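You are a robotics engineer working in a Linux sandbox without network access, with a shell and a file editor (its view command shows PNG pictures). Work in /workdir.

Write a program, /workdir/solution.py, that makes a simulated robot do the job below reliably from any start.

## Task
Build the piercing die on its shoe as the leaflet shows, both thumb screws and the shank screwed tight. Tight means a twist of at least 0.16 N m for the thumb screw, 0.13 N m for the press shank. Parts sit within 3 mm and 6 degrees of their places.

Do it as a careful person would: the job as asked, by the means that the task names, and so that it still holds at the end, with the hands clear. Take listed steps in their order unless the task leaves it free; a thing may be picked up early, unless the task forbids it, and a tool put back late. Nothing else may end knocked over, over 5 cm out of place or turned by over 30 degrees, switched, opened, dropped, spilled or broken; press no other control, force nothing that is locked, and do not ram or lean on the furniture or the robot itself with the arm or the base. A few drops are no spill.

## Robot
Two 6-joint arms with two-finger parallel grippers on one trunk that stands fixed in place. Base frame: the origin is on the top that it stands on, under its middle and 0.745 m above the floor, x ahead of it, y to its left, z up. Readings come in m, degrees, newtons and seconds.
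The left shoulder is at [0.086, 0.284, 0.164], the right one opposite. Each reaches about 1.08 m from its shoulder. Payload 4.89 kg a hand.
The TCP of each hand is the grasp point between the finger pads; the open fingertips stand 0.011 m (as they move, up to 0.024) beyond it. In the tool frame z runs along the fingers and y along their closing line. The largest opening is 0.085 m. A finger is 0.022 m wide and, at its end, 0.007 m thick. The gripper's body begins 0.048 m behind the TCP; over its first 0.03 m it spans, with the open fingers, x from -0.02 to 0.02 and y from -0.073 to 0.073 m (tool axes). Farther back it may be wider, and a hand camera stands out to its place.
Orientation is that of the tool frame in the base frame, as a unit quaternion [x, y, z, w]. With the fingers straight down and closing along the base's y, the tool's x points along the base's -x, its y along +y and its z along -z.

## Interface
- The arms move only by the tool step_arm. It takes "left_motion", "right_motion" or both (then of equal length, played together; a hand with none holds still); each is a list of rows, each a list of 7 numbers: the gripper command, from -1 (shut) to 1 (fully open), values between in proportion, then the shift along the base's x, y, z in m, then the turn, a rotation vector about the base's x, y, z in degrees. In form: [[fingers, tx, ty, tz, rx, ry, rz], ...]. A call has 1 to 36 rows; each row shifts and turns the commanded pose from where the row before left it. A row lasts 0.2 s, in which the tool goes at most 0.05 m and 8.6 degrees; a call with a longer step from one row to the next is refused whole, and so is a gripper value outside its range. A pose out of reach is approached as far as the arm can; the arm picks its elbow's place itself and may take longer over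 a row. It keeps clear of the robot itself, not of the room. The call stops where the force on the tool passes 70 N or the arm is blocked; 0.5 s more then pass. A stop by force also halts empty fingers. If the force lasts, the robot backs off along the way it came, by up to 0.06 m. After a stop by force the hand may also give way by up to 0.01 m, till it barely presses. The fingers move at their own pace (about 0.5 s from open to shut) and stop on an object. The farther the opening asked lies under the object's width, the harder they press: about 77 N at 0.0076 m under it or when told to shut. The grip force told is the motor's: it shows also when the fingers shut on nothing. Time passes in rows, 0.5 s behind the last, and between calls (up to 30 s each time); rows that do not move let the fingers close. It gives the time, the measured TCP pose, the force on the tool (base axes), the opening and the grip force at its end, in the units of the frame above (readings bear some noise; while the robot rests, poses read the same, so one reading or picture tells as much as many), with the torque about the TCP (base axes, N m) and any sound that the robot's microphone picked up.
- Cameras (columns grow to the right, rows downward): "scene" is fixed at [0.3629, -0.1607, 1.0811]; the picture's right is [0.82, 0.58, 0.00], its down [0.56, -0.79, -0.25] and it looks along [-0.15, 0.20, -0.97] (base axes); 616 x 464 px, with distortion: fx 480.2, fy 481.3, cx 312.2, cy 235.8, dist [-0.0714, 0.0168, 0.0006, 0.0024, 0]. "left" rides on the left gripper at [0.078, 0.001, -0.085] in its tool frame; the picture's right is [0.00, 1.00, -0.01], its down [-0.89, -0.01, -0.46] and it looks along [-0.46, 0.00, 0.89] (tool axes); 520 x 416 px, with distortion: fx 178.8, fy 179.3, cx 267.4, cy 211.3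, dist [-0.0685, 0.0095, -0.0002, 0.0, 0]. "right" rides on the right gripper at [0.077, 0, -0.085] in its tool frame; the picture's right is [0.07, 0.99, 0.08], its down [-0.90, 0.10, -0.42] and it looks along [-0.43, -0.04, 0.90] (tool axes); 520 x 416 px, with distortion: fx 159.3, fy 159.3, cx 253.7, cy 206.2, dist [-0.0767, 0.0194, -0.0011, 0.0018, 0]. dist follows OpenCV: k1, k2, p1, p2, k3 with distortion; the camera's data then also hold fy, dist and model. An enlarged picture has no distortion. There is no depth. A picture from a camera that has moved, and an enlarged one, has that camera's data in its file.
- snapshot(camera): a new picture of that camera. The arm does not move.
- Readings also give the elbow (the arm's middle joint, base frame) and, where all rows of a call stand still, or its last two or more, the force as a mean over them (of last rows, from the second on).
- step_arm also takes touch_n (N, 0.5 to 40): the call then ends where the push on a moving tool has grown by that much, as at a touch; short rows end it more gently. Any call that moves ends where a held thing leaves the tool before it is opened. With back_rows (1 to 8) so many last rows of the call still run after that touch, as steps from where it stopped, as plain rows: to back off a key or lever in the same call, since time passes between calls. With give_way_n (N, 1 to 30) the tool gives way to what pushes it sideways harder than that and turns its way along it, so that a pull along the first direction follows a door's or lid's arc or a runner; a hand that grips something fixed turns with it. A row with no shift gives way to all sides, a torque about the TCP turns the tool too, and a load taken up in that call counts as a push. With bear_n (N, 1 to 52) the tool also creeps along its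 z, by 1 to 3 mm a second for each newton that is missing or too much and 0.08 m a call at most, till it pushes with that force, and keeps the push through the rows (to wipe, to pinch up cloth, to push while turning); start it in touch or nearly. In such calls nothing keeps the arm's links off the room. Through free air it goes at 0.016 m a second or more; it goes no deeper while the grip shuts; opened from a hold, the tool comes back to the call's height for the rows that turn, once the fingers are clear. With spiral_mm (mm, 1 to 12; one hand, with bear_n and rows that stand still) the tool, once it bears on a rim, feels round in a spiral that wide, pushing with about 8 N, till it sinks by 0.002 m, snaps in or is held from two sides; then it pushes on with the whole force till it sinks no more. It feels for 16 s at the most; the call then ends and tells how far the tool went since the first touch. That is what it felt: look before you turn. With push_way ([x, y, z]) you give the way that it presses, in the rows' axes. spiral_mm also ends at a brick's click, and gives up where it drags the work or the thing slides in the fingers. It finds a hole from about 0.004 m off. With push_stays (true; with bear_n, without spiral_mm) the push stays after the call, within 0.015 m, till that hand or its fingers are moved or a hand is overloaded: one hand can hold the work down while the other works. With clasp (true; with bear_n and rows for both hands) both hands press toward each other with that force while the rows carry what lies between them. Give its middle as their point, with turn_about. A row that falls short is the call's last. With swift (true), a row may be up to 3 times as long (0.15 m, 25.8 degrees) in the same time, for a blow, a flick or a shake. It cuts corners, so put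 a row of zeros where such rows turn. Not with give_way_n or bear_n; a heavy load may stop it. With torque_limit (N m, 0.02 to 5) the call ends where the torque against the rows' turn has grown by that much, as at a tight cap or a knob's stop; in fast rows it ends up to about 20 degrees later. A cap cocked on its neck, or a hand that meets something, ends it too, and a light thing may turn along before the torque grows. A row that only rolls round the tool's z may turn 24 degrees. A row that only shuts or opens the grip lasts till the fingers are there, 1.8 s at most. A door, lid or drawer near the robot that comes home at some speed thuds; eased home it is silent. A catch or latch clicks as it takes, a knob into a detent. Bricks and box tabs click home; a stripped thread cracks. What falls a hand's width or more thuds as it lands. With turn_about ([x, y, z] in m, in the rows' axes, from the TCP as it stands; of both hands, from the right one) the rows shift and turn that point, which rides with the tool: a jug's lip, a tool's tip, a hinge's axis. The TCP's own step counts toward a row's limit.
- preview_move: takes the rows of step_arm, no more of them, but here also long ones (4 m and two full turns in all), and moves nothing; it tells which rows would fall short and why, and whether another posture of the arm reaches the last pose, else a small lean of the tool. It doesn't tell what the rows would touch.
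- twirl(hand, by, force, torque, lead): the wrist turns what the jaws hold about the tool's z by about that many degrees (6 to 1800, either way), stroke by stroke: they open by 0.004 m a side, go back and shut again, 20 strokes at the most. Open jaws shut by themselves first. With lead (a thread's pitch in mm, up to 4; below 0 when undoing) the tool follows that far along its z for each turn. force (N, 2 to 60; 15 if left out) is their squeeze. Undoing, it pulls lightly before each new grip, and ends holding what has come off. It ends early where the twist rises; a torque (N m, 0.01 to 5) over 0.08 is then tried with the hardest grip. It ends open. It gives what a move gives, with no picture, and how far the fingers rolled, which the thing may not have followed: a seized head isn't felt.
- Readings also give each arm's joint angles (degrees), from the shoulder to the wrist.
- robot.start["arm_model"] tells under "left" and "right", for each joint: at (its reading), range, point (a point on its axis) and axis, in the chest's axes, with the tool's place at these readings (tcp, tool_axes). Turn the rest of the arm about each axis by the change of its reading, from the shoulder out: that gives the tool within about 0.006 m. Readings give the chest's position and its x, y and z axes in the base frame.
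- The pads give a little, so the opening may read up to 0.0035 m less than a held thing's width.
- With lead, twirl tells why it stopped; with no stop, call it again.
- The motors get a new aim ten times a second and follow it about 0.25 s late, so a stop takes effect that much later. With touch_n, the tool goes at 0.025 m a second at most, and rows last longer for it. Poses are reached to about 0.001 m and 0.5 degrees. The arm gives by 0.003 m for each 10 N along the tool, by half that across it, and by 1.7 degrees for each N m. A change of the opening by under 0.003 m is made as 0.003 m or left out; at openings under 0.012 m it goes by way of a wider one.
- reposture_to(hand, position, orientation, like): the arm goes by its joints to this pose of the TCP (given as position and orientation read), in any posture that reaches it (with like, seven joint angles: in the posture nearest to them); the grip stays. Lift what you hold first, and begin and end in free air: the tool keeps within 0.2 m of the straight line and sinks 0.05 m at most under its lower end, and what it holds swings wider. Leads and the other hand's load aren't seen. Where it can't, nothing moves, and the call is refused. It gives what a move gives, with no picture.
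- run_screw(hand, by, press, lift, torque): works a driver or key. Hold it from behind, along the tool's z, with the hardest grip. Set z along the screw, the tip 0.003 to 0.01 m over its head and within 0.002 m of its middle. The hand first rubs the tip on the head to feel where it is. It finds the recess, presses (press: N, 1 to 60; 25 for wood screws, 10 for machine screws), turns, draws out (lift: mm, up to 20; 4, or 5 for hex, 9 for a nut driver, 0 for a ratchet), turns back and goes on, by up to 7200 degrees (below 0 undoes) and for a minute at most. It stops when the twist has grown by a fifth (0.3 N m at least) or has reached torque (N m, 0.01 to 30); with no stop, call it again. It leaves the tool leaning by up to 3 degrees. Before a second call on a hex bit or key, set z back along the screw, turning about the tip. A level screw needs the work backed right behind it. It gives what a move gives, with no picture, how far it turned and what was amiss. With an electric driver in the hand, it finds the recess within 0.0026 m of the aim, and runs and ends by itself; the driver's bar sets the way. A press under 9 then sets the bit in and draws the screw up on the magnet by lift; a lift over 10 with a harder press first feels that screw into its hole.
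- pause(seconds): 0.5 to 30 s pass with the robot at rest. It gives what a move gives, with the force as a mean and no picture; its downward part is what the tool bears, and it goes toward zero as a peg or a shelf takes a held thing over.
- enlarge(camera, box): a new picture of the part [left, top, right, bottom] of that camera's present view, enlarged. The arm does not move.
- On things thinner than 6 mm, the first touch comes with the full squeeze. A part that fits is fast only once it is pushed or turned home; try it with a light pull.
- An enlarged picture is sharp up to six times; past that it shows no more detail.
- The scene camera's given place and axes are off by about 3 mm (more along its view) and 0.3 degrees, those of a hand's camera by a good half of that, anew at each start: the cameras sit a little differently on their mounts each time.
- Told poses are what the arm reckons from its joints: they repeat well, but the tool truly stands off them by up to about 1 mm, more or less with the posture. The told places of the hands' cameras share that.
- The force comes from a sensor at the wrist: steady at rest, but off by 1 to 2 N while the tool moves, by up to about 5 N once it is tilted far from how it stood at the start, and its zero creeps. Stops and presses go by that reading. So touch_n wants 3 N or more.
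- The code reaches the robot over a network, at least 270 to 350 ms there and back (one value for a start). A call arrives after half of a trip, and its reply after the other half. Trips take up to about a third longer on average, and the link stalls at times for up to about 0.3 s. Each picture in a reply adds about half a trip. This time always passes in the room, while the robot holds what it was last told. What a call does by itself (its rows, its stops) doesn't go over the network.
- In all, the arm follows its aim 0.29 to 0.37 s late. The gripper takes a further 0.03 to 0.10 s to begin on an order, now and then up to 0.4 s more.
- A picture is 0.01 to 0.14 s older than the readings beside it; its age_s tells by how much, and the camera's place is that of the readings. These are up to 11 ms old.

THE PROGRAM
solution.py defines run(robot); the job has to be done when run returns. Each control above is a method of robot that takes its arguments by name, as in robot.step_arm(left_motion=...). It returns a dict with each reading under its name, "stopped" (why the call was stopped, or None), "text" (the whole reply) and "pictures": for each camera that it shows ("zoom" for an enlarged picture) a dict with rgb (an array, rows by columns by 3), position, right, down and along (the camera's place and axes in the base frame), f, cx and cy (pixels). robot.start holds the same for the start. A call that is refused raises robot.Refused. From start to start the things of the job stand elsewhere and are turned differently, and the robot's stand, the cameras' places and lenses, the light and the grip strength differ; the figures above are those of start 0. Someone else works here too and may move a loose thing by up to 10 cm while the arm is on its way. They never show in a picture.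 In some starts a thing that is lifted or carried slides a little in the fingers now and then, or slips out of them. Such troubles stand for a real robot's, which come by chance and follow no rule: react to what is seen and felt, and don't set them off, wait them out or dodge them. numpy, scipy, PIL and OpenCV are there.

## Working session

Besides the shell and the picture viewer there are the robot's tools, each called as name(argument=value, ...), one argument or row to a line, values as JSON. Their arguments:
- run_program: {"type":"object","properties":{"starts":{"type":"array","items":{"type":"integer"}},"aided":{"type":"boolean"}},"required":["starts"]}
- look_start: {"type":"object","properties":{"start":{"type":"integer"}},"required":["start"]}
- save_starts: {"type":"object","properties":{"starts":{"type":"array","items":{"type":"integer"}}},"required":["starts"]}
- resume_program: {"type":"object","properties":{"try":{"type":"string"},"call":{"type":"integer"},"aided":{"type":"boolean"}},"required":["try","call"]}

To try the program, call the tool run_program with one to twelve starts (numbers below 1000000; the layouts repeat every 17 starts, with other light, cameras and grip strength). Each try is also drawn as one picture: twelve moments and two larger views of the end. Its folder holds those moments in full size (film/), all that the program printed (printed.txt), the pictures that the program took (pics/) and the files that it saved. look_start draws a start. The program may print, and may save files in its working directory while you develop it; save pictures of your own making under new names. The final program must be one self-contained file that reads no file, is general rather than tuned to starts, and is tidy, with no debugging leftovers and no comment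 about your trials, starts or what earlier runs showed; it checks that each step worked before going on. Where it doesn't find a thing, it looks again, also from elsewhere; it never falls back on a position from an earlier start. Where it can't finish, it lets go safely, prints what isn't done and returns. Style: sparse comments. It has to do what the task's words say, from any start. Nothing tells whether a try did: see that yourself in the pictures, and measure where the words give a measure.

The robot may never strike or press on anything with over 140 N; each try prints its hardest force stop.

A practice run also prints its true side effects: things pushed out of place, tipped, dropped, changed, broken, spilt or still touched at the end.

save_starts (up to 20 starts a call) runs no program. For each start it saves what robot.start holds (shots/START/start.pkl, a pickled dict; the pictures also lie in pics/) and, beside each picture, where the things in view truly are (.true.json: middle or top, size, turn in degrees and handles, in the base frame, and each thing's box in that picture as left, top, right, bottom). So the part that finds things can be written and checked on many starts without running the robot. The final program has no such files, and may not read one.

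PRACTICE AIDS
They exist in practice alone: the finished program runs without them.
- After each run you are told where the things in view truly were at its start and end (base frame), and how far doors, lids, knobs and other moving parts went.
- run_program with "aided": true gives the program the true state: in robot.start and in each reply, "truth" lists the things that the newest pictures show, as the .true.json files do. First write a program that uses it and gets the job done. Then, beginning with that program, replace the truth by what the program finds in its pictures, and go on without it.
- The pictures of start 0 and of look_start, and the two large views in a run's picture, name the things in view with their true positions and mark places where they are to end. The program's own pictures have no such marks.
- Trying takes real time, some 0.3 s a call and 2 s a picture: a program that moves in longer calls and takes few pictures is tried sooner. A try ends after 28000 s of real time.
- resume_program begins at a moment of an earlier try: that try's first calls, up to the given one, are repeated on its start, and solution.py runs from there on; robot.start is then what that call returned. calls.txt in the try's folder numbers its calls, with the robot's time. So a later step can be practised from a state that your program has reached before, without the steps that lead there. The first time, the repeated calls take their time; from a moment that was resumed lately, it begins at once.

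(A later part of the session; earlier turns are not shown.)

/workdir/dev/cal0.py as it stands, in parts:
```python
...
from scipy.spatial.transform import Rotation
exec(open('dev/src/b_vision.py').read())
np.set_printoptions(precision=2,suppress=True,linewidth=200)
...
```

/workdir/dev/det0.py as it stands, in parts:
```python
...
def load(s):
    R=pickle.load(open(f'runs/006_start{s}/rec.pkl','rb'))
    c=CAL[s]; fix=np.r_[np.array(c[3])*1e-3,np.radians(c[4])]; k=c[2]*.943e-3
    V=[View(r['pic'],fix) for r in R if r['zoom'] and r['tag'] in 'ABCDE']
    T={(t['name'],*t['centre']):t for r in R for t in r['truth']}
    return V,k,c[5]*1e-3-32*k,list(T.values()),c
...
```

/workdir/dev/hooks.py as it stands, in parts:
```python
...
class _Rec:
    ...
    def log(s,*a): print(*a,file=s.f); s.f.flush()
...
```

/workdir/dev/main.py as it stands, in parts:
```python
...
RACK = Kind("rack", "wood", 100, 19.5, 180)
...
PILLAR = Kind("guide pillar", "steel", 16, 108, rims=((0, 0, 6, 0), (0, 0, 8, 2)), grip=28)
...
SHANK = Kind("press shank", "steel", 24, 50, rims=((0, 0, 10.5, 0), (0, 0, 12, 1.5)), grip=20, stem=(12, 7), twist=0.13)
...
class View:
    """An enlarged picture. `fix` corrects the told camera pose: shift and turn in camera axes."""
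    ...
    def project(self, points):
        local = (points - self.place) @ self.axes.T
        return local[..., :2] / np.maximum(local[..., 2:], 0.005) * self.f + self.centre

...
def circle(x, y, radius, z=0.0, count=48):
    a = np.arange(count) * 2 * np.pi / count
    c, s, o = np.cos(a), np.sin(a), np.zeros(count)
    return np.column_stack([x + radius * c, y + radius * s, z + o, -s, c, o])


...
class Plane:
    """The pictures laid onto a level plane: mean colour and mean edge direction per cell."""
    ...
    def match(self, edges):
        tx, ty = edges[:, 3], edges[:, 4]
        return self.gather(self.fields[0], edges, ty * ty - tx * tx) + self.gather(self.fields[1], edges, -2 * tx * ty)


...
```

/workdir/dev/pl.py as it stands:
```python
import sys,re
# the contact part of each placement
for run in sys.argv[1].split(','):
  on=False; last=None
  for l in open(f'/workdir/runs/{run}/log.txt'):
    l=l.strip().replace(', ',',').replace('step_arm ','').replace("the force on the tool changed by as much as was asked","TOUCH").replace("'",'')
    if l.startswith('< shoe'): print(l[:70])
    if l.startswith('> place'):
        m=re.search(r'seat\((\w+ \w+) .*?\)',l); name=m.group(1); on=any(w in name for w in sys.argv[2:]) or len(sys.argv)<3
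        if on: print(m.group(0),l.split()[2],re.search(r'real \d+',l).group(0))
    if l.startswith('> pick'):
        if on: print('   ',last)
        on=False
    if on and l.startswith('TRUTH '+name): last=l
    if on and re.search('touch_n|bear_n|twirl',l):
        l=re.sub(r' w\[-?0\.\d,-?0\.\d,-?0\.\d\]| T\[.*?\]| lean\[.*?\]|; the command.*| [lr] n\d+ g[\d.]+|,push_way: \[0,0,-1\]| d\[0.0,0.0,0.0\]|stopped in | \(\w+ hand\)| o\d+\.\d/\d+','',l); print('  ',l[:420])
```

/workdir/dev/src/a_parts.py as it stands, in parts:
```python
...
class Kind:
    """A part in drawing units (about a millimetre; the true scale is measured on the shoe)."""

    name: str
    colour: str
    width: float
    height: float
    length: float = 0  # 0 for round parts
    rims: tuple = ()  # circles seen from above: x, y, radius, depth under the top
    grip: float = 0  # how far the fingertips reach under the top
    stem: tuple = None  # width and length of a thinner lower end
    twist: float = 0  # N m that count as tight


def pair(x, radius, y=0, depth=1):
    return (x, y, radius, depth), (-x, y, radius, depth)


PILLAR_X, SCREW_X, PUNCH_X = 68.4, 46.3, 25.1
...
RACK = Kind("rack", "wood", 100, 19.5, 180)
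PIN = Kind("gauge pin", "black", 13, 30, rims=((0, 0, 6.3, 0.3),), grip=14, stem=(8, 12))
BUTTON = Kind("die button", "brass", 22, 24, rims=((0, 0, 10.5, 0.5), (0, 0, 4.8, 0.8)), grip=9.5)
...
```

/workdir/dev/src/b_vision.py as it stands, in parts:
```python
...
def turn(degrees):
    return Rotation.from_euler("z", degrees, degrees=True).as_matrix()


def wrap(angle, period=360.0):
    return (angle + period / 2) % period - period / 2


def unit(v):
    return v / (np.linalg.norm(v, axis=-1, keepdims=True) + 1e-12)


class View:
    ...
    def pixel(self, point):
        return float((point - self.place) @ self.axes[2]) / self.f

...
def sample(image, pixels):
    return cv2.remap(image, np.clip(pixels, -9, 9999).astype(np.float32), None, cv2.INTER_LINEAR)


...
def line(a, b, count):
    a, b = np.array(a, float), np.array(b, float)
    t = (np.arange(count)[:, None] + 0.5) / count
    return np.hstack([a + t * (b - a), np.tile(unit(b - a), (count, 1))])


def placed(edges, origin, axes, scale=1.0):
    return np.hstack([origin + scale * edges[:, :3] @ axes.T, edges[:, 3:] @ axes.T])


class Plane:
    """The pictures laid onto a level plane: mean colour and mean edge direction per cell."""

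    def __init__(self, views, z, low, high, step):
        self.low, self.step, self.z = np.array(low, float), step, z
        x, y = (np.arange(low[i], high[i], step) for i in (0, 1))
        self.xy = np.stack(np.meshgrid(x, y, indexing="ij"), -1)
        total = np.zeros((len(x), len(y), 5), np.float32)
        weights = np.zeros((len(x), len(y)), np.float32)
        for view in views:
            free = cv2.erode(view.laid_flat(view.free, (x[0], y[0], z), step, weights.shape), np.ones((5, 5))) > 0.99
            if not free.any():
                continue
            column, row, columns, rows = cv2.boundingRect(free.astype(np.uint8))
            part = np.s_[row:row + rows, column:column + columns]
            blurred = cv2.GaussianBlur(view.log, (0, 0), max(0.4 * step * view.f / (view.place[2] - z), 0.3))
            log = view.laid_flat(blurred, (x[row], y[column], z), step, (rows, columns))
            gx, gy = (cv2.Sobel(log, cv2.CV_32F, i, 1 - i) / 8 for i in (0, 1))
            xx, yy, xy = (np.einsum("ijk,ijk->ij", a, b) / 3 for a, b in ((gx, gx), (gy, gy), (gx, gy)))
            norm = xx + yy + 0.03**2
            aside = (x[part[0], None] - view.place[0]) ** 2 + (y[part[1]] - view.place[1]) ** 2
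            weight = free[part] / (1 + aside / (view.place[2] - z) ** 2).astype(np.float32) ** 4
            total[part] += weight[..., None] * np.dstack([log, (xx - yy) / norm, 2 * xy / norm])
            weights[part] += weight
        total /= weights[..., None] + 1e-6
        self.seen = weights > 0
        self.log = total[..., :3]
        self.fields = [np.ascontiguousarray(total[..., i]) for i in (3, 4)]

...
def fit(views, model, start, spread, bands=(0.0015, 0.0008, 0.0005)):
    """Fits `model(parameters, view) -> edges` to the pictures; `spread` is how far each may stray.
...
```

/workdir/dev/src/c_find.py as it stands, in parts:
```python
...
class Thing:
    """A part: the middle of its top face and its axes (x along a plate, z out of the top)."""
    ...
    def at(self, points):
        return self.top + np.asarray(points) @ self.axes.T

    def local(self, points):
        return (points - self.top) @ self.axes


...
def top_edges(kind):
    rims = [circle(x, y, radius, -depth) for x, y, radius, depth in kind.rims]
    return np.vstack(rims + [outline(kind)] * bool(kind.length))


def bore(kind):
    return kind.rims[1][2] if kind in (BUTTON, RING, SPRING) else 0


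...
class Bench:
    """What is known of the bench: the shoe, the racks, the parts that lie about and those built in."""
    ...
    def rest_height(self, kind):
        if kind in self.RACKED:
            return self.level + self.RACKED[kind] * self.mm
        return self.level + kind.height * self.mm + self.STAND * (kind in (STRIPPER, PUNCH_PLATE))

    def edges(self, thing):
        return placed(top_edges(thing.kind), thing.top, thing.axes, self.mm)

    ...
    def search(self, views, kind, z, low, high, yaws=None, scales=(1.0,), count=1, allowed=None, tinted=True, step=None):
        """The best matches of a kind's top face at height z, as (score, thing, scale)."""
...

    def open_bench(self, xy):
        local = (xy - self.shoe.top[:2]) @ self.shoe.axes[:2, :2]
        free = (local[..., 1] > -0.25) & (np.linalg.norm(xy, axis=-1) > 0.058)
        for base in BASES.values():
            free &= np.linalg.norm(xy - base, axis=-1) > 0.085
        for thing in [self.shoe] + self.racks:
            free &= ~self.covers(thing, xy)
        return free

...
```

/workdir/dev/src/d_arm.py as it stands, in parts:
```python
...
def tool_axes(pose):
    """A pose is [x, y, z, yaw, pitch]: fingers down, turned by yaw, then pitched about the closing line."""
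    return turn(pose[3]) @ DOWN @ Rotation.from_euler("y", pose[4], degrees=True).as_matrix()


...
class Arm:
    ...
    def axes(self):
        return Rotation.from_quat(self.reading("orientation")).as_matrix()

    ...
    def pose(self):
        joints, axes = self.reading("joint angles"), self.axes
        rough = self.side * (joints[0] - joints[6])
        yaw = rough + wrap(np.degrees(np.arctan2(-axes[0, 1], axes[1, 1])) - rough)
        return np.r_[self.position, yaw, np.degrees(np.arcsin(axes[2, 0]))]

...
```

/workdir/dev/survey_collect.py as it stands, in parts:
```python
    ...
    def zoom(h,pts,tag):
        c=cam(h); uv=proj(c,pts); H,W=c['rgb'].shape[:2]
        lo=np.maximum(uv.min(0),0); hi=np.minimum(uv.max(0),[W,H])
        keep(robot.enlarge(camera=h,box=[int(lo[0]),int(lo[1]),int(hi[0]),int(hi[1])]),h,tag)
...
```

```bash
cd /workdir; for s in 18 20 22 24 25; do echo == $s; grep "< loose" runs/012_start$s/log.txt | sed -n '6p;$p' | sed 's/plate.*pillar/pillar/' | cut -c1-200; grep -c "find_near None" runs/012_start$s/log.txt; done; python3 dev/pl.py 012_start22,012_start20 button | cut -c1-120; tail -qn1 runs/012*/log.txt | xargs; grep -h "stopped\|sound" runs/012*/log.txt | grep -v "changed by as much" | cut -c1-300 | head
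```

```text
== 18
< loose 2 18 pillar(221,-288) punch(275,-239) punch(235,-234) pin(267,-293) pin(228,-233)
< loose 2 14 pillar(221,-288) punch(227,268) punch(267,245)
0
== 20
< loose 2 17 pillar(277,-293) punch(303,-229) punch(251,-193) pin(247,-186) pin(292,-174)
< loose 2 15 pillar(277,-293) punch(212,208) punch(303,-229) pin(257,203)
0
== 22
< loose 2 18 pillar(218,-261) punch(256,-199) punch(267,-249) pin(205,-204) pin(253,-193)
< loose 2 14 pillar(219,-261) punch(267,-250) punch(288,269)
0
== 24
< loose 2 18 pillar(255,-289) punch(294,-226) punch(284,242) pin(241,-172) pin(289,-167)
< loose 2 14 pillar(255,-289) punch(284,242) punch(235,239)
0
== 25
< loose 2 16 pillar(240,-288) punch(283,-232) punch(221,245) pin(234,-177) pin(281,-174)
< loose 2 14 pillar(240,-288) punch(283,-232) punch(221,245)
0
< shoe <shoe [139.8,17.3,24.3] yaw90.9 up[0.0,0.0,1.0]> mm 0.000982496
< shoe <shoe [139.9,17.7,24.3] yaw90.5 up[0.0,0.0,1.0]> mm 0.000986173
seat(die button -25.1 0) left real 156
   #94 d[0.0,0.0,-14.0] {touch_n: 6} -> t195 p[139.8,-7.6,60.1] F[1.1,-0.1,1.5] row 10: TOUCH
   #95 {bear_n: 12} -> t197 p[139.9,-7.7,59.9] F[0.2,2.3,9.6]
   #96 {bear_n: 30} -> t200 p[140.2,-8.2,55.7] F[-0.1,4.5,30.8]
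   #101 d[0.0,0.0,-40.0] {touch_n: 5} -> t208 p[139.8,-7.4,65.8] F[0.7,-0.1,1.0] row 10: TOUCH
   #102 {bear_n: 50} -> t211 p[140.0,-7.5,59.8] F[-4.0,9.8,44.9]
    TRUTH die button [0.141,-0.007,0.024] yaw 83.0 tilt 0 [0.012,0.036]
seat(die button 25.1 0) right real 217
   #130 d[0.0,0.0,-14.0] {touch_n: 6} -> t265 p[139.4,42.3,60.9] F[0.0,0.6,0.7] row 10: TOUCH
   #131 {bear_n: 12} -> t268 p[139.6,42.8,59.9] F[-1.1,-2.2,10.7]
   #132 {bear_n: 30} -> t270 p[140.1,43.0,56.5] F[-3.1,-4.8,29.8]
   #137 d[0.0,0.0,-40.0] {touch_n: 5} -> t279 p[140.0,41.7,65.7] F[0.2,0.2,0.9] row 10: TOUCH
   #138 {bear_n: 50} -> t281 p[139.6,42.0,62.0] F[-4.8,-11.4,46.0]
    TRUTH die button [0.14,0.043,0.027] yaw 93.0 tilt 0 [0.015,0.039]
< shoe <shoe [145.9,6.6,24.6] yaw92.0 up[0.0,0.0,1.0]> mm 0.0009311338
< shoe <shoe [146.1,6.6,24.2] yaw91.6 up[0.0,0.0,1.0]> mm 0.0009254231
seat(die button -25.1 0) left real 161
   #91 d[0.0,0.0,-14.0] {touch_n: 6} -> t201 p[146.7,-16.7,60.4] F[0.1,0.7,1.2] row 10: TOUCH
   #92 {bear_n: 12} -> t204 p[146.8,-17.1,58.4] F[-1.4,3.6,10.8]
   #93 {bear_n: 30} -> t206 p[146.7,-17.1,56.4] F[-3.3,8.0,27.8]
   #98 d[0.0,0.0,-40.0] {touch_n: 5} -> t215 p[147.0,-16.8,65.0] F[0.1,0.1,0.6] row 10: TOUCH
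   #99 {bear_n: 50} -> t218 p[147.4,-16.7,59.4] F[-5.5,12.9,50.2]
    TRUTH die button [0.147,-0.017,0.025] yaw 128.0 tilt 1 [0.013,0.036]
seat(die button 25.1 0) left real 201
   #114 d[0.0,0.0,-14.0] {touch_n: 6} -> t242 p[145.8,29.1,60.3] F[0.4,-0.1,0.8] row 10: TOUCH
   #115 {bear_n: 12} -> t245 p[145.8,29.1,60.3] F[-1.4,3.4,12.1]
   #116 {bear_n: 30} -> t247 p[145.3,29.3,54.3] F[-3.5,6.7,29.5]
   #121 d[0.0,0.0,-40.0] {touch_n: 5} -> t257 p[146.0,29.4,62.8] F[0.3,0.5,0.6] row 11: TOUCH
   #122 {bear_n: 50} -> t260 p[146.0,29.1,59.1] F[-5.9,12.0,51.7]
    TRUTH die button [0.145,0.029,0.024] yaw 122.0 tilt 0 [0.013,0.036]
END real 582 sim 672 END real 471 sim 542 END real 1015 sim 1079 END real 570 sim 661 END real 1033 sim 1063 END real 539 sim 646 END real 601 sim 728 END real 943 sim 1014
```

```bash
cd /workdir
cat > dev/replay.py <<'E'
import pickle,glob,json,re,time,sys
from PIL import Image
exec(''.join(open(f).read() for f in sorted(glob.glob('/workdir/dev/src/*.py'))))
np.set_printoptions(precision=2,suppress=True,linewidth=200)
KINDS={v.name:v for v in list(globals().values()) if isinstance(v,Kind)}
class Run:
    def __init__(s,name):
        s.name=name; s.d=f'/workdir/runs/{name}'; s.items=pickle.load(open(s.d+'/items.pkl','rb')); s.P=sorted(glob.glob(s.d+'/pics/*zoom.png'),key=lambda f:int(f.split('/')[-1].split('_')[0]))
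    def pic(s,n):
        f=s.P[n-1]; j=json.load(open(f[:-3]+'json')); j=dict(j.get('camera',j) if isinstance(j.get('camera'),dict) else j); j['rgb']=np.array(Image.open(f).convert('RGB')); return j
    def un(s,x):
        if isinstance(x,tuple) and x and isinstance(x[0],str):
            if x[0]=='Thing': return Thing(KINDS.get(x[1],RACK),x[2].copy(),x[3].copy())
            if x[0]=='Kind': return KINDS[x[1]]
            if x[0]=='View': v=View(s.pic(x[1]),x[2],x[3]); v.n=x[1]; return v
            return x
        if isinstance(x,list): return [s.un(y) for y in x]
        return x
    def bench(s,item):
        b=Bench()
        for k,v in item['bench'].items(): setattr(b,k,s.un(v))
        return b
    def of(s,name): return [i for i in s.items if i['name']==name]
    def truth(s,upto):
        T=[];n=0
        for l in open(s.d+'/log.txt'):
            m=re.match(r'  #(\d+) ',l)
            if m: n=int(m[1])
            if n>upto: break
            m=re.match(r' +TRUTH (.*?) (\[.*?\]) yaw (\S+) tilt (\S+) (\[.*\])',l)
            if m: T.append(dict(name=m[1],c=np.array(eval(m[2])),yaw=float(m[3]),tilt=float(m[4]),z=eval(m[5]),n=n))
        return T
def runs(*pats): return [Run(d.split('/')[-1]) for p in pats for d in sorted(glob.glob(f'/workdir/runs/{p}*'))]
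def draw(view,edges,col=(0,255,0),img=None):
    img=view.rgb.clip(0,255).astype(np.uint8).copy() if img is None else img
    for p in view.project(edges[:,:3]): cv2.circle(img,tuple(int(round(v)) for v in p),1,col,-1)
    return img
def sheet(imgs,cols,scale=1.0,f='/workdir/dev/t.png'):
    imgs=[cv2.resize(i,None,fx=scale,fy=scale,interpolation=cv2.INTER_AREA) for i in imgs]; h=max(i.shape[0] for i in imgs); w=max(i.shape[1] for i in imgs)
    o=np.zeros((h*-(-len(imgs)//cols),w*cols,3),np.uint8)
    for k,i in enumerate(imgs): o[k//cols*h:k//cols*h+i.shape[0],k%cols*w:k%cols*w+i.shape[1]]=i
    Image.fromarray(o).save(f)
E
cat > dev/x1.py <<'E'
exec(open('/workdir/dev/replay.py').read())
ims=[]
for R in runs('010','012'):
    it=R.of('update')[4]; b=R.bench(it); V=R.un(it['args'][0]); o=[]
    for t in R.truth(0):
        if t['name']=='guide pillar':
            c=t['c'][:2]; z=b.rest_height(PILLAR)
            s1=b.search(V,PILLAR,z,c-0.005,c+0.005)[0]; s2=b.search(V,PILLAR,z,c-0.005,c+0.005,tinted=False)[0]
            pl=Plane(V,z,c-0.02,c+0.02,0.0004); col=pl.log[45:55,45:55].mean((0,1))-b.white
            o.append('%.2f %.2f col %.2f %.2f %.2f'%(s1[0],s2[0],col[0]-col[1],col[1]-col[2],col.mean())); ims.append((np.exp(pl.log)-25).clip(0,255).astype(np.uint8))
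    print(R.name,o)
sheet(ims,11)
E
python3 dev/x1.py
```

```text
010_start0 ['0.82 0.82 col -0.00 -0.01 0.46', '0.55 0.55 col 0.01 0.03 -0.35']
010_start11 ['0.50 0.50 col 0.00 0.02 -0.06', '0.66 0.66 col -0.00 0.03 0.06']
010_start2 ['0.63 0.63 col 0.02 0.03 0.14', '0.79 0.79 col 0.02 0.03 0.28']
012_start18 ['0.71 0.71 col 0.01 0.00 0.59', '0.71 0.71 col 0.02 0.00 0.52']
012_start20 ['0.82 0.82 col -0.00 0.00 0.75', '0.72 0.72 col 0.01 0.01 0.26']
012_start21 ['0.67 0.67 col 0.00 0.01 0.21', '0.66 0.66 col 0.01 0.03 0.19']
012_start22 ['0.87 0.87 col 0.01 0.03 0.64', '0.58 0.58 col -0.01 0.03 0.02']
012_start23 ['0.80 0.80 col 0.04 0.01 0.50', '0.89 0.89 col 0.03 0.01 0.42']
012_start24 ['0.49 0.49 col 0.04 0.06 0.43', '0.72 0.72 col 0.04 0.05 0.22']
012_start25 ['0.46 0.46 col 0.02 -0.00 0.03', '0.66 0.66 col 0.02 -0.01 0.10']
012_start26 ['0.45 0.45 col 0.02 0.05 0.25', '0.67 0.67 col 0.03 0.05 0.33']
```

View /workdir/dev/t.png

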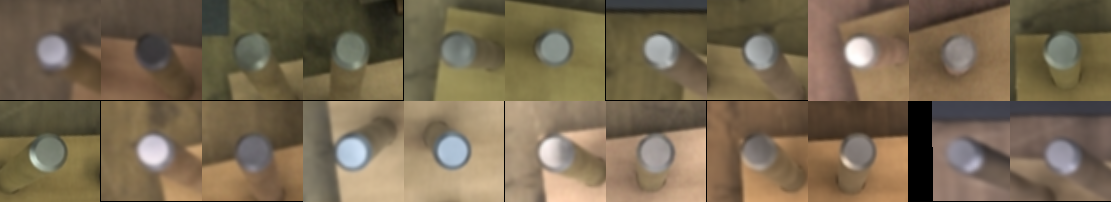

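```bash
cd /workdir && cat > dev/ed.py <<'E'
def sub(p,a,b):
    p='/workdir/dev/src/'+p; s=open(p).read(); assert s.count(a)==1,(p,s.count(a),a); open(p,'w').write(s.replace(a,b))
def cut(p,a,b,new):
    "replace from the start of a up to the start of b (or the end if b is None)"
    p='/workdir/dev/src/'+p; s=open(p).read(); assert s.count(a)==1,(p,s.count(a),a); i=s.index(a); j=len(s) if b is None else s.index(b,i+1); open(p,'w').write(s[:i]+new+s[j:])
E
python3 - <<'E'
exec(open('/workdir/dev/ed.py').read())
sub('b_vision.py','''class Plane:''','''def edge_fields(log, floor):
    """The direction of the edges, as cosine and sine of twice the gradient's angle; faint ones count less."""
    gx, gy = (cv2.Sobel(log, cv2.CV_32F, i, 1 - i) / 8 for i in (0, 1))
    xx, yy, xy = (np.einsum("ijk,ijk->ij", a, b) / 3 for a, b in ((gx, gx), (gy, gy), (gx, gy)))
    return np.dstack([xx - yy, 2 * xy]) / (xx + yy + floor**2)[..., None]


def edge_scores(view, models, blur):
    """How well the picture bears out each of many edge models."""
    fields = edge_fields(cv2.GaussianBlur(view.log, (0, 0), blur), 0.04 / blur)
    pixels = view.project(models[..., :3])
    u, v = np.moveaxis(unit(view.project(models[..., :3] + 1e-4 * models[..., 3:]) - pixels), -1, 0)
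    found, free = sample(fields, pixels), sample(view.free, pixels)
    return (free * (found[..., 0] * (u * u - v * v) - found[..., 1] * 2 * u * v)).sum(1) / np.maximum(free.sum(1), 0.6 * u.shape[1])


class Plane:''')
cut('b_vision.py','''            gx, gy = (cv2.Sobel(log, cv2.CV_32F, i, 1 - i) / 8 for i in (0, 1))
            xx, yy, xy = (np.einsum("ijk,ijk->ij", a, b) / 3 for a, b in ((gx, gx), (gy, gy), (gx, gy)))
            norm''','            aside =','')
sub('b_vision.py','np.dstack([log, (xx - yy) / norm, 2 * xy / norm])','np.dstack([log, edge_fields(log, 0.03)])')
sub('c_find.py','''def bore(kind):''','''def sections(kind):
    """A round part as cylinders: radius, upper depth, lower depth."""
    if not kind.stem:
        return [(kind.width / 2, 0, kind.height)]
    head = kind.height - kind.stem[1]
    return [(kind.width / 2, 0, head), (kind.stem[0] / 2, head, kind.height)]


def visible_edges(kind, eye):
    """The edges of a part as seen from `eye`, a place above it in its own frame."""
    edges = [top_edges(kind)]
    distance = np.hypot(*eye[:2])
    for radius, upper, lower in [] if kind.length else sections(kind):
        upper += 2 + (kind.width / 2 - radius) * (eye[2] + upper) / (distance - kind.width / 2)
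        lower -= kind.chamfer
        if upper < lower:
            rim = circle(0, 0, radius, -lower, 64)
            edges.append(rim[rim[:, :2] @ eye[:2] > 0.3 * radius * distance])
            for side in (-1, 1):
                x, y, _ = turn(side * np.degrees(np.arccos(radius / distance))) @ eye * radius / distance
                edges.append(line((x, y, -upper), (x, y, -lower), int((lower - upper) / 3) + 6))
    return np.vstack(edges)


def bore(kind):''')
sub('a_parts.py','''    twist: float = 0''','''    chamfer: float = 1  # at the lower end
    twist: float = 0''')
sub('c_find.py','''    def open_bench(self, xy):''','''    def find_held(self, view, tool, held):
        """A held part's pose in the tool frame as the picture shows it, and how well it does."""
        model = placed(visible_edges(held.kind, held.local(tool.local(view.place)) / self.mm), 0, held.axes, self.mm)

        def slid(p, _=None):
            return placed(model, tool.at(held.top + p[:3]), tool.axes @ pitched(p[3]))

        lever = max(held.kind.length / 2, held.kind.height)
        tilts = np.linspace(-16, 16, 2 * int(lever / 8) + 1)
        options = np.array([(x, 0, z, t) for x in np.arange(-7, 7.1) / 1000 for z in np.arange(-4, 12.1) / 1000 for t in tilts])
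        scores = edge_scores(view, np.array([slid(p) for p in options]), max(0.0004 / view.pixel(tool.at(held.top)), 1))
        best = (scores - 0.02 * np.linalg.norm(options / [0.002, 1, 0.004, 4], axis=1)).argmax()
        p, support = fit([view], slid, options[best], [0.0005, 0.0003, 0.001, 1], (0.001, 0.0005, 0.0003))
        return Thing(held.kind, held.top + p[:3] * [1, 0, 1], pitched(p[3]) @ held.axes), support, scores[best], slid(p), p

    def open_bench(self, xy):''')
sub('b_vision.py','''def wrap(''','''def pitched(degrees):
    c, s = np.cos(np.radians(degrees)), np.sin(np.radians(degrees))
    return np.array([[c, 0, s], [0, 1, 0], [-s, 0, c]])


def wrap(''')
sub('d_arm.py','Rotation.from_euler("y", pose[4], degrees=True).as_matrix()','pitched(pose[4])')
E
cat > dev/x2.py <<'E'
exec(open('/workdir/dev/replay.py').read())
import collections
F=collections.defaultdict(list); ims={}; t0=time.time(); n=0
for R in runs('010_start2','010_start11','012_start21','012_start23','012_start26'):
    for it in R.of('look_in_hand'):
        b=R.bench(it); a,held=R.un(it['args']); v=R.un(it['result'])
        if sys.argv[1:] and not any(w in held.kind.name for w in sys.argv[1:]): continue
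        h,sup,sc,e,p=b.find_held(v,Thing(None,a[2],a[3]),held); n+=1
        F[held.kind.name].append([*p[:3]*1e3,p[3],sup,sc,a[4]/b.mm]); 
        if R.name=='012_start23': ims[held.kind.name]=draw(v,e)
print((time.time()-t0)/n)
for k,f in F.items():
    f=np.array(f); print('%-15s'%k,len(f),'med',np.median(f,0),'sd',f.std(0)[:4],'maxdev',np.abs(f-np.median(f,0)).max(0)[[0,2,3]],'min',f.min(0)[4:6])
sheet(list(ims.values()),4,0.65)
E
python3 dev/x2.py
```

```text
0.15150984086488423
die button      20 med [-0.01  0.19  0.02  1.45  0.67  0.83 21.9 ] sd [0.69 0.26 0.98 0.45] maxdev [1.25 1.8  1.5 ] min [0.6  0.69]
gauge pin       30 med [-5.55  0.01  5.63  4.36  0.73  0.58 12.95] sd [3.7  0.27 3.63 4.82] maxdev [11.51  9.69 12.22] min [0.39 0.4 ]
guide pillar    20 med [-0.78  0.1   0.45  0.05  0.82  0.65 15.85] sd [0.6  0.2  0.49 0.13] maxdev [1.01 0.99 0.23] min [0.63 0.53]
spacer ring     20 med [ 0.27  0.14 -0.55  0.12  0.76  0.67 24.55] sd [0.35 0.27 0.41 0.26] maxdev [0.71 0.89 0.55] min [0.6  0.57]
stripper plate  10 med [ 0.05 -0.13 -0.12 -0.02  0.79  0.64 44.12] sd [0.14 0.2  0.27 0.11] maxdev [0.23 0.58 0.18] min [0.73 0.6 ]
die spring      20 med [ 0.29  0.12 -0.07  0.36  0.76  0.85 31.57] sd [0.72 0.15 0.84 0.43] maxdev [2.28 2.7  0.94] min [0.64 0.76]
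punch plate     10 med [-0.08  0.13  0.24 -0.46  0.66  0.64 44.12] sd [0.2  0.09 0.5  0.26] maxdev [0.46 0.87 0.44] min [0.56 0.51]
piercing punch  20 med [ 1.52 -0.05 -1.21  4.69  0.47  0.45 13.97] sd [2.46 0.26 3.7  3.43] maxdev [ 6.57 12.32  8.15] min [0.25 0.38]
top plate       10 med [ 0.07  0.27 -0.06 -0.    0.85  0.79 44.1 ] sd [0.12 0.26 1.19 0.06] maxdev [0.29 3.87 0.16] min [0.79 0.75]
thumb screw     20 med [-1.01  0.06 -2.86  7.71  0.49  0.5  23.2 ] sd [2.42 0.24 4.19 7.6 ] maxdev [ 4.93 10.56 18.94] min [0.33 0.43]
press shank     10 med [ 1.28  0.22 -1.83 -1.72  0.67  0.64 24.77] sd [0.63 0.27 1.01 0.35] maxdev [1.19 1.64 0.76] min [0.58 0.44]
```

View /workdir/dev/t.png

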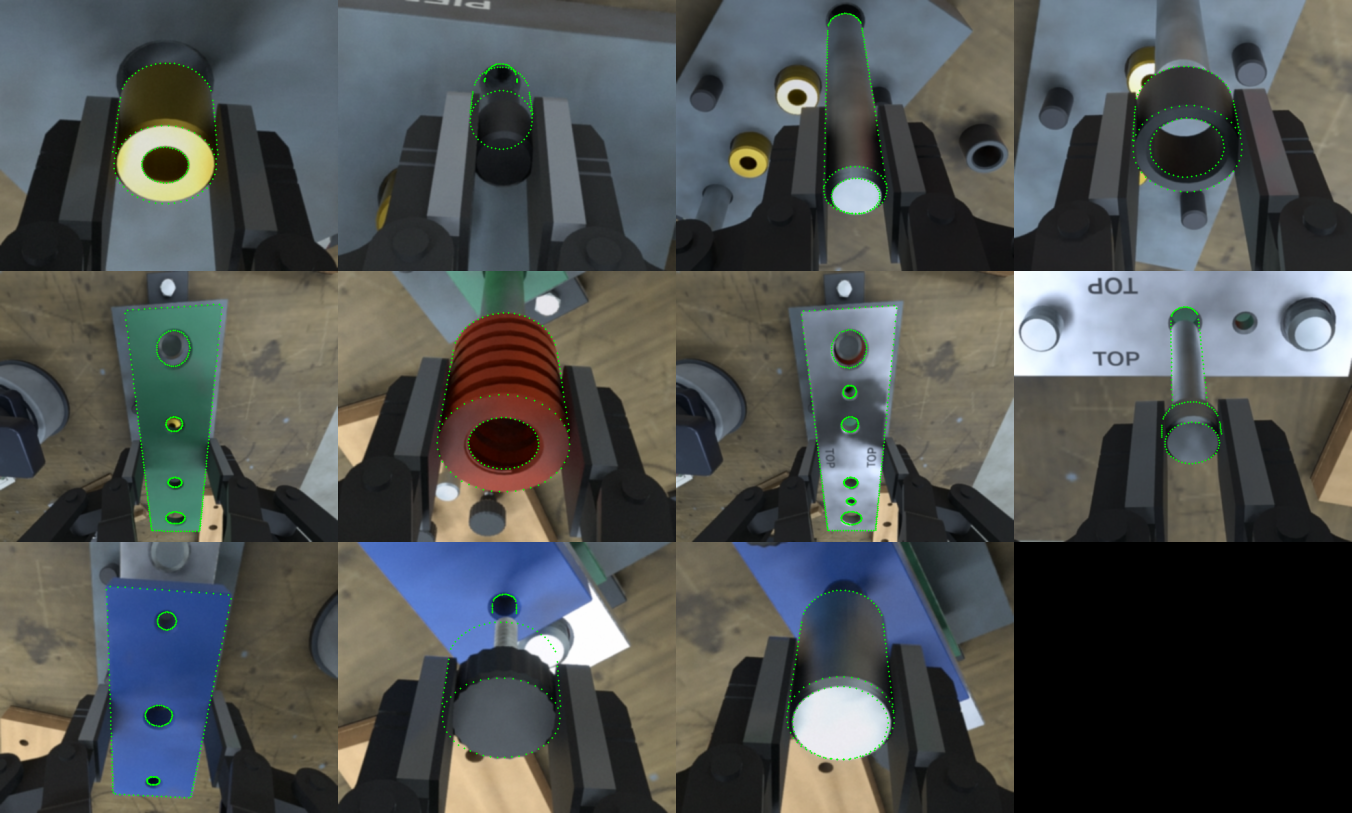

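```bash
cd /workdir && cat > dev/x3.py <<'E'
exec(open('/workdir/dev/replay.py').read())
import collections
from scipy.signal import find_peaks
D=collections.defaultdict(list)
for R in runs('010_start2','010_start11','012_start21','012_start23','012_start26'):
    for it in R.of('look_in_hand'):
        b=R.bench(it); a,held=R.un(it['args'])
        if held.kind.length: continue
        v=R.un(it['result']); tool=Thing(None,a[2],a[3]); w=Thing(held.kind,tool.at(held.top),tool.axes@held.axes)
        D[held.kind].append((v,w,b.mm,w.local(v.place)/b.mm))
def scan(kind,name,f,vals):
    S=np.mean([edge_scores(v,np.array([placed(f(x,eye),w.top,w.axes,mm) for x in vals]),0.8) for v,w,mm,eye in D[kind]],0)
    pk=find_peaks(S,height=0.2,prominence=0.05)[0]; print('  ',name,' '.join('%.1f(%.2f)'%(vals[i],S[i]) for i in pk),end=';')
def arc(r,z,eye,s=1):
    c=circle(0,0,r,-z,64); return c[np.argsort(-s*c[:,:2]@eye[:2])[:22]]
def sil(r,a,b,eye):
    d=np.hypot(*eye[:2]); o=[]
    for s in(-1,1):
        x,y,_=turn(s*np.degrees(np.arccos(r/d)))@eye*r/d; o.append(line((x,y,-a),(x,y,-b),12))
    return np.vstack(o)
for kind in D:
    print('\n'+kind.name); R_=kind.width/2; H=kind.height
    scan(kind,'top back r',lambda r,e:arc(r,0,e,-1),np.arange(3,R_+2,.1)); scan(kind,'top front r',lambda r,e:arc(r,0,e),np.arange(3,R_+2,.1))
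    scan(kind,'body arcs z',lambda z,e:arc(R_,z,e),np.arange(-2,H+4,.2))
    if kind.stem:
        scan(kind,'stem r',lambda r,e:sil(r,H-(4 if H<35 or kind is SHANK else 12),H-2,e),np.arange(1.5,8,.1)); scan(kind,'stem arcs z',lambda z,e:arc(kind.stem[0]/2,z,e),np.arange(H-8,H+6,.2))
E
python3 dev/x3.py
```

```text
die button
   top back r 4.3(0.80) 9.6(0.57);   top front r 5.2(0.75) 10.5(0.61) 12.3(0.28);   body arcs z -0.8(0.56) 2.0(0.29) 23.8(0.58);
gauge pin
   top back r 5.8(0.56);   top front r 5.2(0.34);   body arcs z 15.2(0.35);   stem r 3.8(0.59) 5.8(0.20);   stem arcs z 28.2(0.51);
guide pillar
   top back r 6.1(0.38);   top front r 6.0(0.41);   body arcs z 2.2(0.23) 106.2(0.68);
spacer ring
   top back r 7.6(0.34) 9.5(0.60) 12.1(0.47);   top front r 9.2(0.47) 12.0(0.27);   body arcs z -0.4(0.24) 17.2(0.70);
die spring
   top back r 7.6(0.65) 9.2(0.65) 15.4(0.52);   top front r 9.2(0.66) 15.7(0.30);   body arcs z -0.4(0.29) 6.4(0.42) 13.4(0.45) 20.6(0.52) 27.6(0.53) 37.6(0.74);
piercing punch
   top back r 5.9(0.45);   top front r 6.2(0.53) 7.9(0.23);   body arcs z -1.2(0.50) 1.4(0.23) 9.4(0.30);   stem r 3.8(0.38);   stem arcs z 62.4(0.28);
thumb screw
   top back r 11.5(0.34);   top front r 10.5(0.21);   body arcs z 9.4(0.47);   stem r 3.0(0.29);   stem arcs z 38.3(0.36);
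press shank
   top back r 11.3(0.41);   top front r 10.6(0.43) 13.0(0.30);   body arcs z 2.0(0.36) 40.8(0.37);   stem r ;   stem arcs z 52.6(0.23);
```

```bash
cd /workdir && python3 - <<'E'
exec(open('/workdir/dev/ed.py').read())
cut('a_parts.py','PIN = Kind(','KIT =','''PIN = Kind("gauge pin", "black", 13, 30, rims=((0, 0, 5.5, 0), (0, 0, 6.5, 1)), grip=14, stem=(7.8, 12), chamfer=2)
BUTTON = Kind("die button", "brass", 22, 24, rims=((0, 0, 10.1, 0), (0, 0, 4.75, 0)), grip=9.5)
PILLAR = Kind("guide pillar", "steel", 16, 108, rims=((0, 0, 6, 0), (0, 0, 8, 2)), grip=28, chamfer=2)
RING = Kind("spacer ring", "black", 25, 18, rims=((0, 0, 12.1, 0), (0, 0, 9.3, 0)), grip=13, chamfer=0.6)
STRIPPER = Kind("stripper plate", "green", 44, 8, 172, pair(PILLAR_X, 8.3) + pair(PUNCH_X, 5.1), grip=7)
SPRING = Kind("die spring", "red", 32, 38, rims=((0, 0, 15.6, 0), (0, 0, 9.2, 0)), grip=24, chamfer=0.5)
PUNCH_PLATE = Kind("punch plate", "steel", 44, 10, 172,
                   pair(PILLAR_X, 8.9, depth=0.5) + pair(SCREW_X, 3.7, depth=0.5) + pair(PUNCH_X, 5.3, depth=0.5), grip=9)
PUNCH = Kind("piercing punch", "steel", 14, 62, rims=((0, 0, 6, 0), (0, 0, 7, 1)), grip=7.5, stem=(7.8, 52), chamfer=0.3)
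TOP_PLATE = Kind("top plate", "blue", 44, 14, 116, pair(SCREW_X, 3.5) + ((0, 0, 6.2, 1),), grip=11)
SCREW = Kind("thumb screw", "black", 23.6, 39.5, rims=((0, 0, 11.2, 0),), grip=12, stem=(6, 29), chamfer=0.5, twist=0.16)
SHANK = Kind("press shank", "steel", 25, 50, rims=((0, 0, 11, 0), (0, 0, 12.5, 1.5)), grip=18, stem=(12, 8), chamfer=1.5, twist=0.13)

''')
E
python3 dev/x2.py; cat > dev/x4.py <<'E'
exec(open('/workdir/dev/replay.py').read())
R=Run('010_start2'); L=R.of('look_at'); ims=[R.pic(i['result'][1])['rgb'] for i in (L[-5],L[-1])]
ims.append(R.pic(7)['rgb']); sheet(ims,3,0.8)
E
python3 dev/x4.py
```

```text
0.16345048076228091
die button      20 med [ 0.21  0.2   0.24  0.17  0.76  0.88 21.9 ] sd [0.45 0.26 0.67 0.18] maxdev [0.97 1.47 0.53] min [0.69 0.73]
gauge pin       30 med [ 0.02  0.07 -0.38  1.03  0.69  0.56 12.95] sd [1.89 0.24 2.16 4.05] maxdev [ 5.03  5.4  15.33] min [0.37 0.42]
guide pillar    20 med [-0.74  0.1   0.35  0.19  0.83  0.65 15.85] sd [0.53 0.21 0.46 0.13] maxdev [1.   0.95 0.31] min [0.63 0.53]
spacer ring     20 med [ 0.01  0.12 -0.16  0.37  0.76  0.69 24.55] sd [0.34 0.23 0.49 0.11] maxdev [0.71 1.2  0.21] min [0.65 0.62]
stripper plate  10 med [ 0.05 -0.13 -0.12 -0.02  0.79  0.64 44.12] sd [0.14 0.2  0.27 0.11] maxdev [0.23 0.58 0.18] min [0.73 0.6 ]
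die spring      20 med [-0.    0.12  0.26  0.07  0.69  0.79 31.57] sd [0.46 0.14 0.67 0.18] maxdev [1.03 1.15 0.4 ] min [0.62 0.7 ]
punch plate     10 med [-0.08  0.13  0.24 -0.46  0.66  0.64 44.12] sd [0.2  0.09 0.5  0.26] maxdev [0.46 0.87 0.44] min [0.56 0.51]
piercing punch  20 med [-1.06  0.03  0.76  4.34  0.51  0.49 13.97] sd [1.5  0.17 1.89 3.74] maxdev [4.27 5.39 7.38] min [0.4  0.35]
top plate       10 med [ 0.07  0.27 -0.06 -0.    0.85  0.79 44.1 ] sd [0.12 0.26 1.19 0.06] maxdev [0.29 3.87 0.16] min [0.79 0.75]
thumb screw     20 med [ 0.02 -0.02  0.14 -0.29  0.51  0.61 23.2 ] sd [1.28 0.29 2.21 5.81] maxdev [ 2.95  4.38 17.28] min [0.4  0.48]
press shank     10 med [-0.86  0.24  0.54  0.13  0.84  0.64 24.77] sd [0.42 0.29 0.69 0.13] maxdev [0.89 1.4  0.2 ] min [0.81 0.52]
```

View /workdir/dev/t.png

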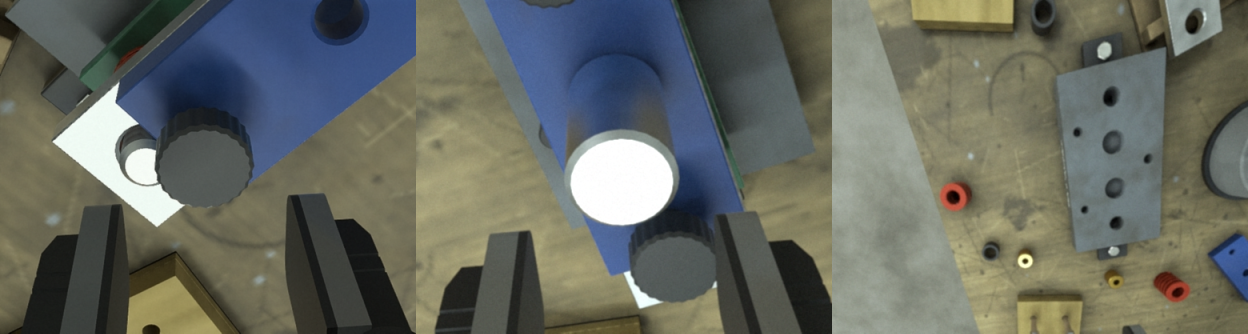

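```bash
cd /workdir && cat > dev/x5.py <<'E'
import pickle,numpy as np,cv2
from PIL import Image
ims=[]
for s in range(17):
    p=pickle.load(open(f'shots/{s}/start.pkl','rb'))['pictures']['scene']
    X,Y=np.meshgrid(np.arange(-0.4,0.1,0.003),np.arange(-0.4,0.4,0.003),indexing='ij'); P=np.dstack([X,Y,0*X-0.005])
    L=(P-p['position'])@np.array([p['right'],p['down'],p['along']]).T
    uv=cv2.projectPoints(L.reshape(-1,3),np.zeros(3),np.zeros(3),np.array([[p['f'],0,p['cx']],[0,p['fy'],p['cy']],[0,0,1]]),np.array(p['dist'],float))[0].reshape(*X.shape,2).astype(np.float32)
    im=cv2.remap(p['rgb'],uv,None,cv2.INTER_LINEAR)
    for x in (-0.2,-0.1,0):
        for y in (-0.3,-0.2,-0.1,0,0.1,0.2,0.3): cv2.circle(im,(int((y+.4)/.003),int((x+.4)/.003)),1,(255,0,0),-1)
    ims.append(im)
ims+=[0*im]*3
Image.fromarray(np.vstack([np.hstack(ims[i:i+5]) for i in range(0,20,5)])).save('dev/t.png')
E
python3 dev/x5.py
```

```text
(no output)
```

View /workdir/dev/t.png

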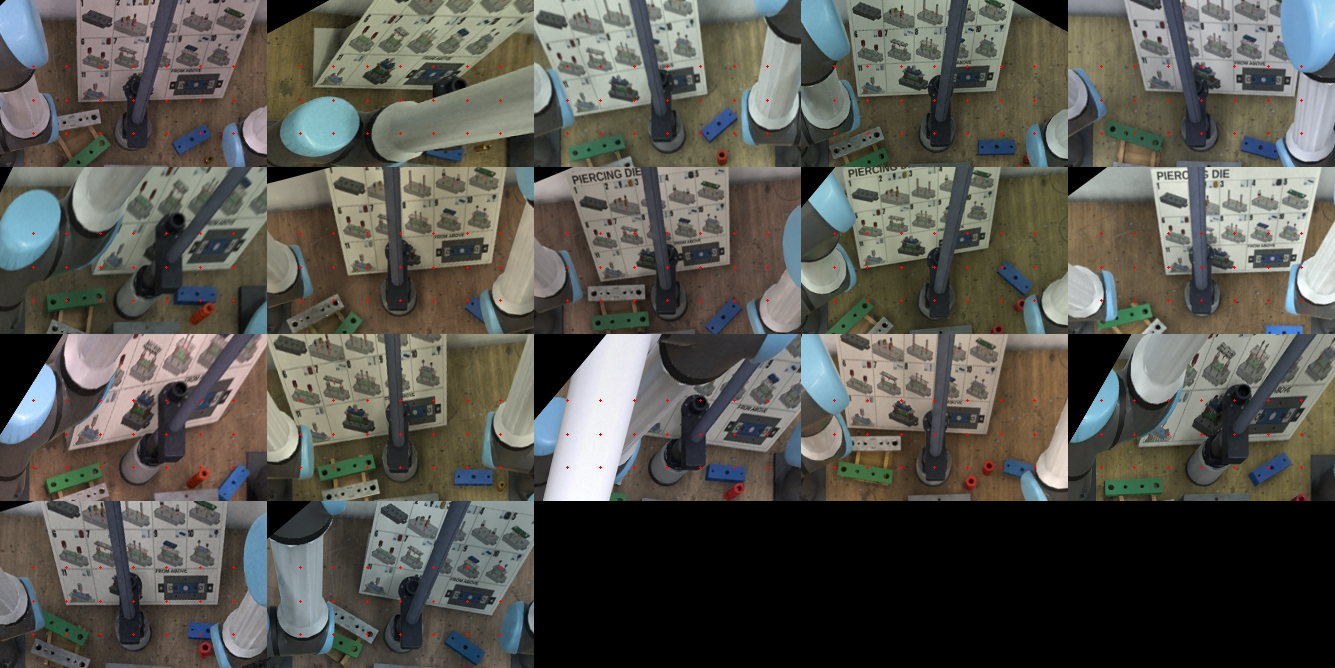

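```bash
cd /workdir && cat > solution.py <<'E'
import numpy as np
def run(robot):
    def show(tag,r):
        ex=[l for l in r['text'].split('\n') if not l.startswith(('time_s','left','right','chest')) and 'times; it has' not in l]
        j=r['right_joint angles']; print(tag,'t%.0f j6 %.0f yaw %.0f z %.1f o%.1f'%(r['time_s'],j[6],j[0]-j[6],r['right_position'][2]*1e3,r['right_opening']*1e3),*ex); return j[0]-j[6]
    def to(y0,y):
        n=int(abs(y-y0)/20)+1; return show('to',robot.step_arm(right_motion=[[-0.25,0,0,0,0,0,(y-y0)/n]]*n))
    y=show('start',robot.start)
    for y0,by in ((60,-100),(None,-100),(60,-260),(220,100),(None,100),(220,200)):
        if y0: y=to(y,y0)
        y=show('twirl %g'%by,robot.twirl(hand='right',by=by,force=15,torque=1.5 if by<0 else 0.3,lead=1.0*np.sign(by)))
E
```

```text
(no output)
```

resume_program(
  try="010_start2",
  call=500,
)

```text
start 2: the program ran to its end; ended at 1260 s after 10 calls; force stops 0; side effects: the hand isn't clear of ds pillar0; picture: runs/013_start2/film.png
truly, at the start (base frame, m): guide pillar middle [0.268, -0.283, 0.051], turned -175.0 degrees; die button middle [0.155, 0.147, 0.005], turned 68.0 degrees; spacer ring middle [0.236, -0.144, 0.002], turned 150.0 degrees; die spring middle [0.352, 0.01, 0.012], turned 99.0 degrees; piercing punch middle [0.226, 0.201, 0.029], turned -163.0 degrees; guide pillar middle [0.277, -0.226, 0.051], turned -28.0 degrees; die button middle [0.277, 0.103, 0.005], turned 92.0 degrees; spacer ring middle [0.323, 0.089, 0.002], turned 104.0 degrees; die spring middle [0.077, 0.163, 0.012], turned 139.0 degrees; piercing punch middle [0.274, 0.196, 0.029], turned 13.0 degrees; gauge pin middle [0.285, -0.17, 0.014], turned -160.0 degrees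; gauge pin middle [0.324, -0.233, 0.014], turned 66.0 degrees; gauge pin middle [0.332, -0.177, 0.014], turned 160.0 degrees; stripper plate middle [0.05, -0.205, 0.018], turned -76.0 degrees; punch plate middle [0.124, -0.176, 0.019], turned -70.0 degrees; top plate middle [-0.027, 0.155, 0.001], turned 131.0 degrees
truly, at the end (base frame, m): guide pillar middle [0.162, 0.062, 0.051], turned -164.0 degrees; die spring middle [0.176, -0.067, 0.067], turned 78.0 degrees; guide pillar middle [0.175, -0.067, 0.051], turned -28.0 degrees; die spring middle [0.162, 0.062, 0.067], turned 140.0 degrees; gauge pin middle [0.208, -0.04, 0.026], turned -50.0 degrees; gauge pin middle [0.2, 0.042, 0.026], turned 63.0 degrees; gauge pin middle [0.132, -0.006, 0.026], turned 111.0 degrees; stripper plate middle [0.169, -0.003, 0.045], turned -84.0 degrees; punch plate middle [0.169, -0.003, 0.09], turned -83.0 degrees; top plate middle [0.169, -0.002, 0.101], turned 97.0 degrees; thumb screw middle [0.164, 0.041, 0.108], turned -3.0 degrees; thumb screw middle [0.174, -0.046, 0.108], turned 146.0 degrees; press shank middle [0.26, 0.312, 0.031], turned 105.0 degrees; punch block middle [0.255, 0.255, 0.004], turned 85.0 degrees; plate rest middle [0.094, -0.181, 0.004], turned 113.0 degrees; pillar block middle [0.3, -0.23, 0.003], turned 82.0 degrees
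start t1176 j6 -20 yaw 81 z 141.4 o31.5 fingers rolled: 151.0 strokes: 4 stopped: the twist at the wrist rose to the torque asked for
to t1178 j6 1 yaw 60 z 141.4 o31.5
twirl -100 t1186 j6 -98 yaw 160 z 141.8 o31.5 fingers rolled: -100.0 strokes: 2
twirl -100 t1201 j6 -139 yaw 200 z 141.9 o31.2 fingers rolled: -100.0 strokes: 2
to t1203 j6 1 yaw 60 z 141.9 o31.2
twirl -260 t1229 j6 -79 yaw 140 z 142.7 o32.5 fingers rolled: -260.0 strokes: 3
to t1231 j6 -159 yaw 220 z 142.7 o32.0
twirl 100 t1239 j6 -59 yaw 120 z 142.4 o31.2 fingers rolled: 100.0 strokes: 2
twirl 100 t1247 j6 41 yaw 20 z 142.3 o32.0 fingers rolled: 100.0 strokes: 2
to t1250 j6 -159 yaw 220 z 142.5 o32.0
twirl 200 t1260 j6 40 yaw 20 z 142.0 o32.0 fingers rolled: 200.0 strokes: 2
```

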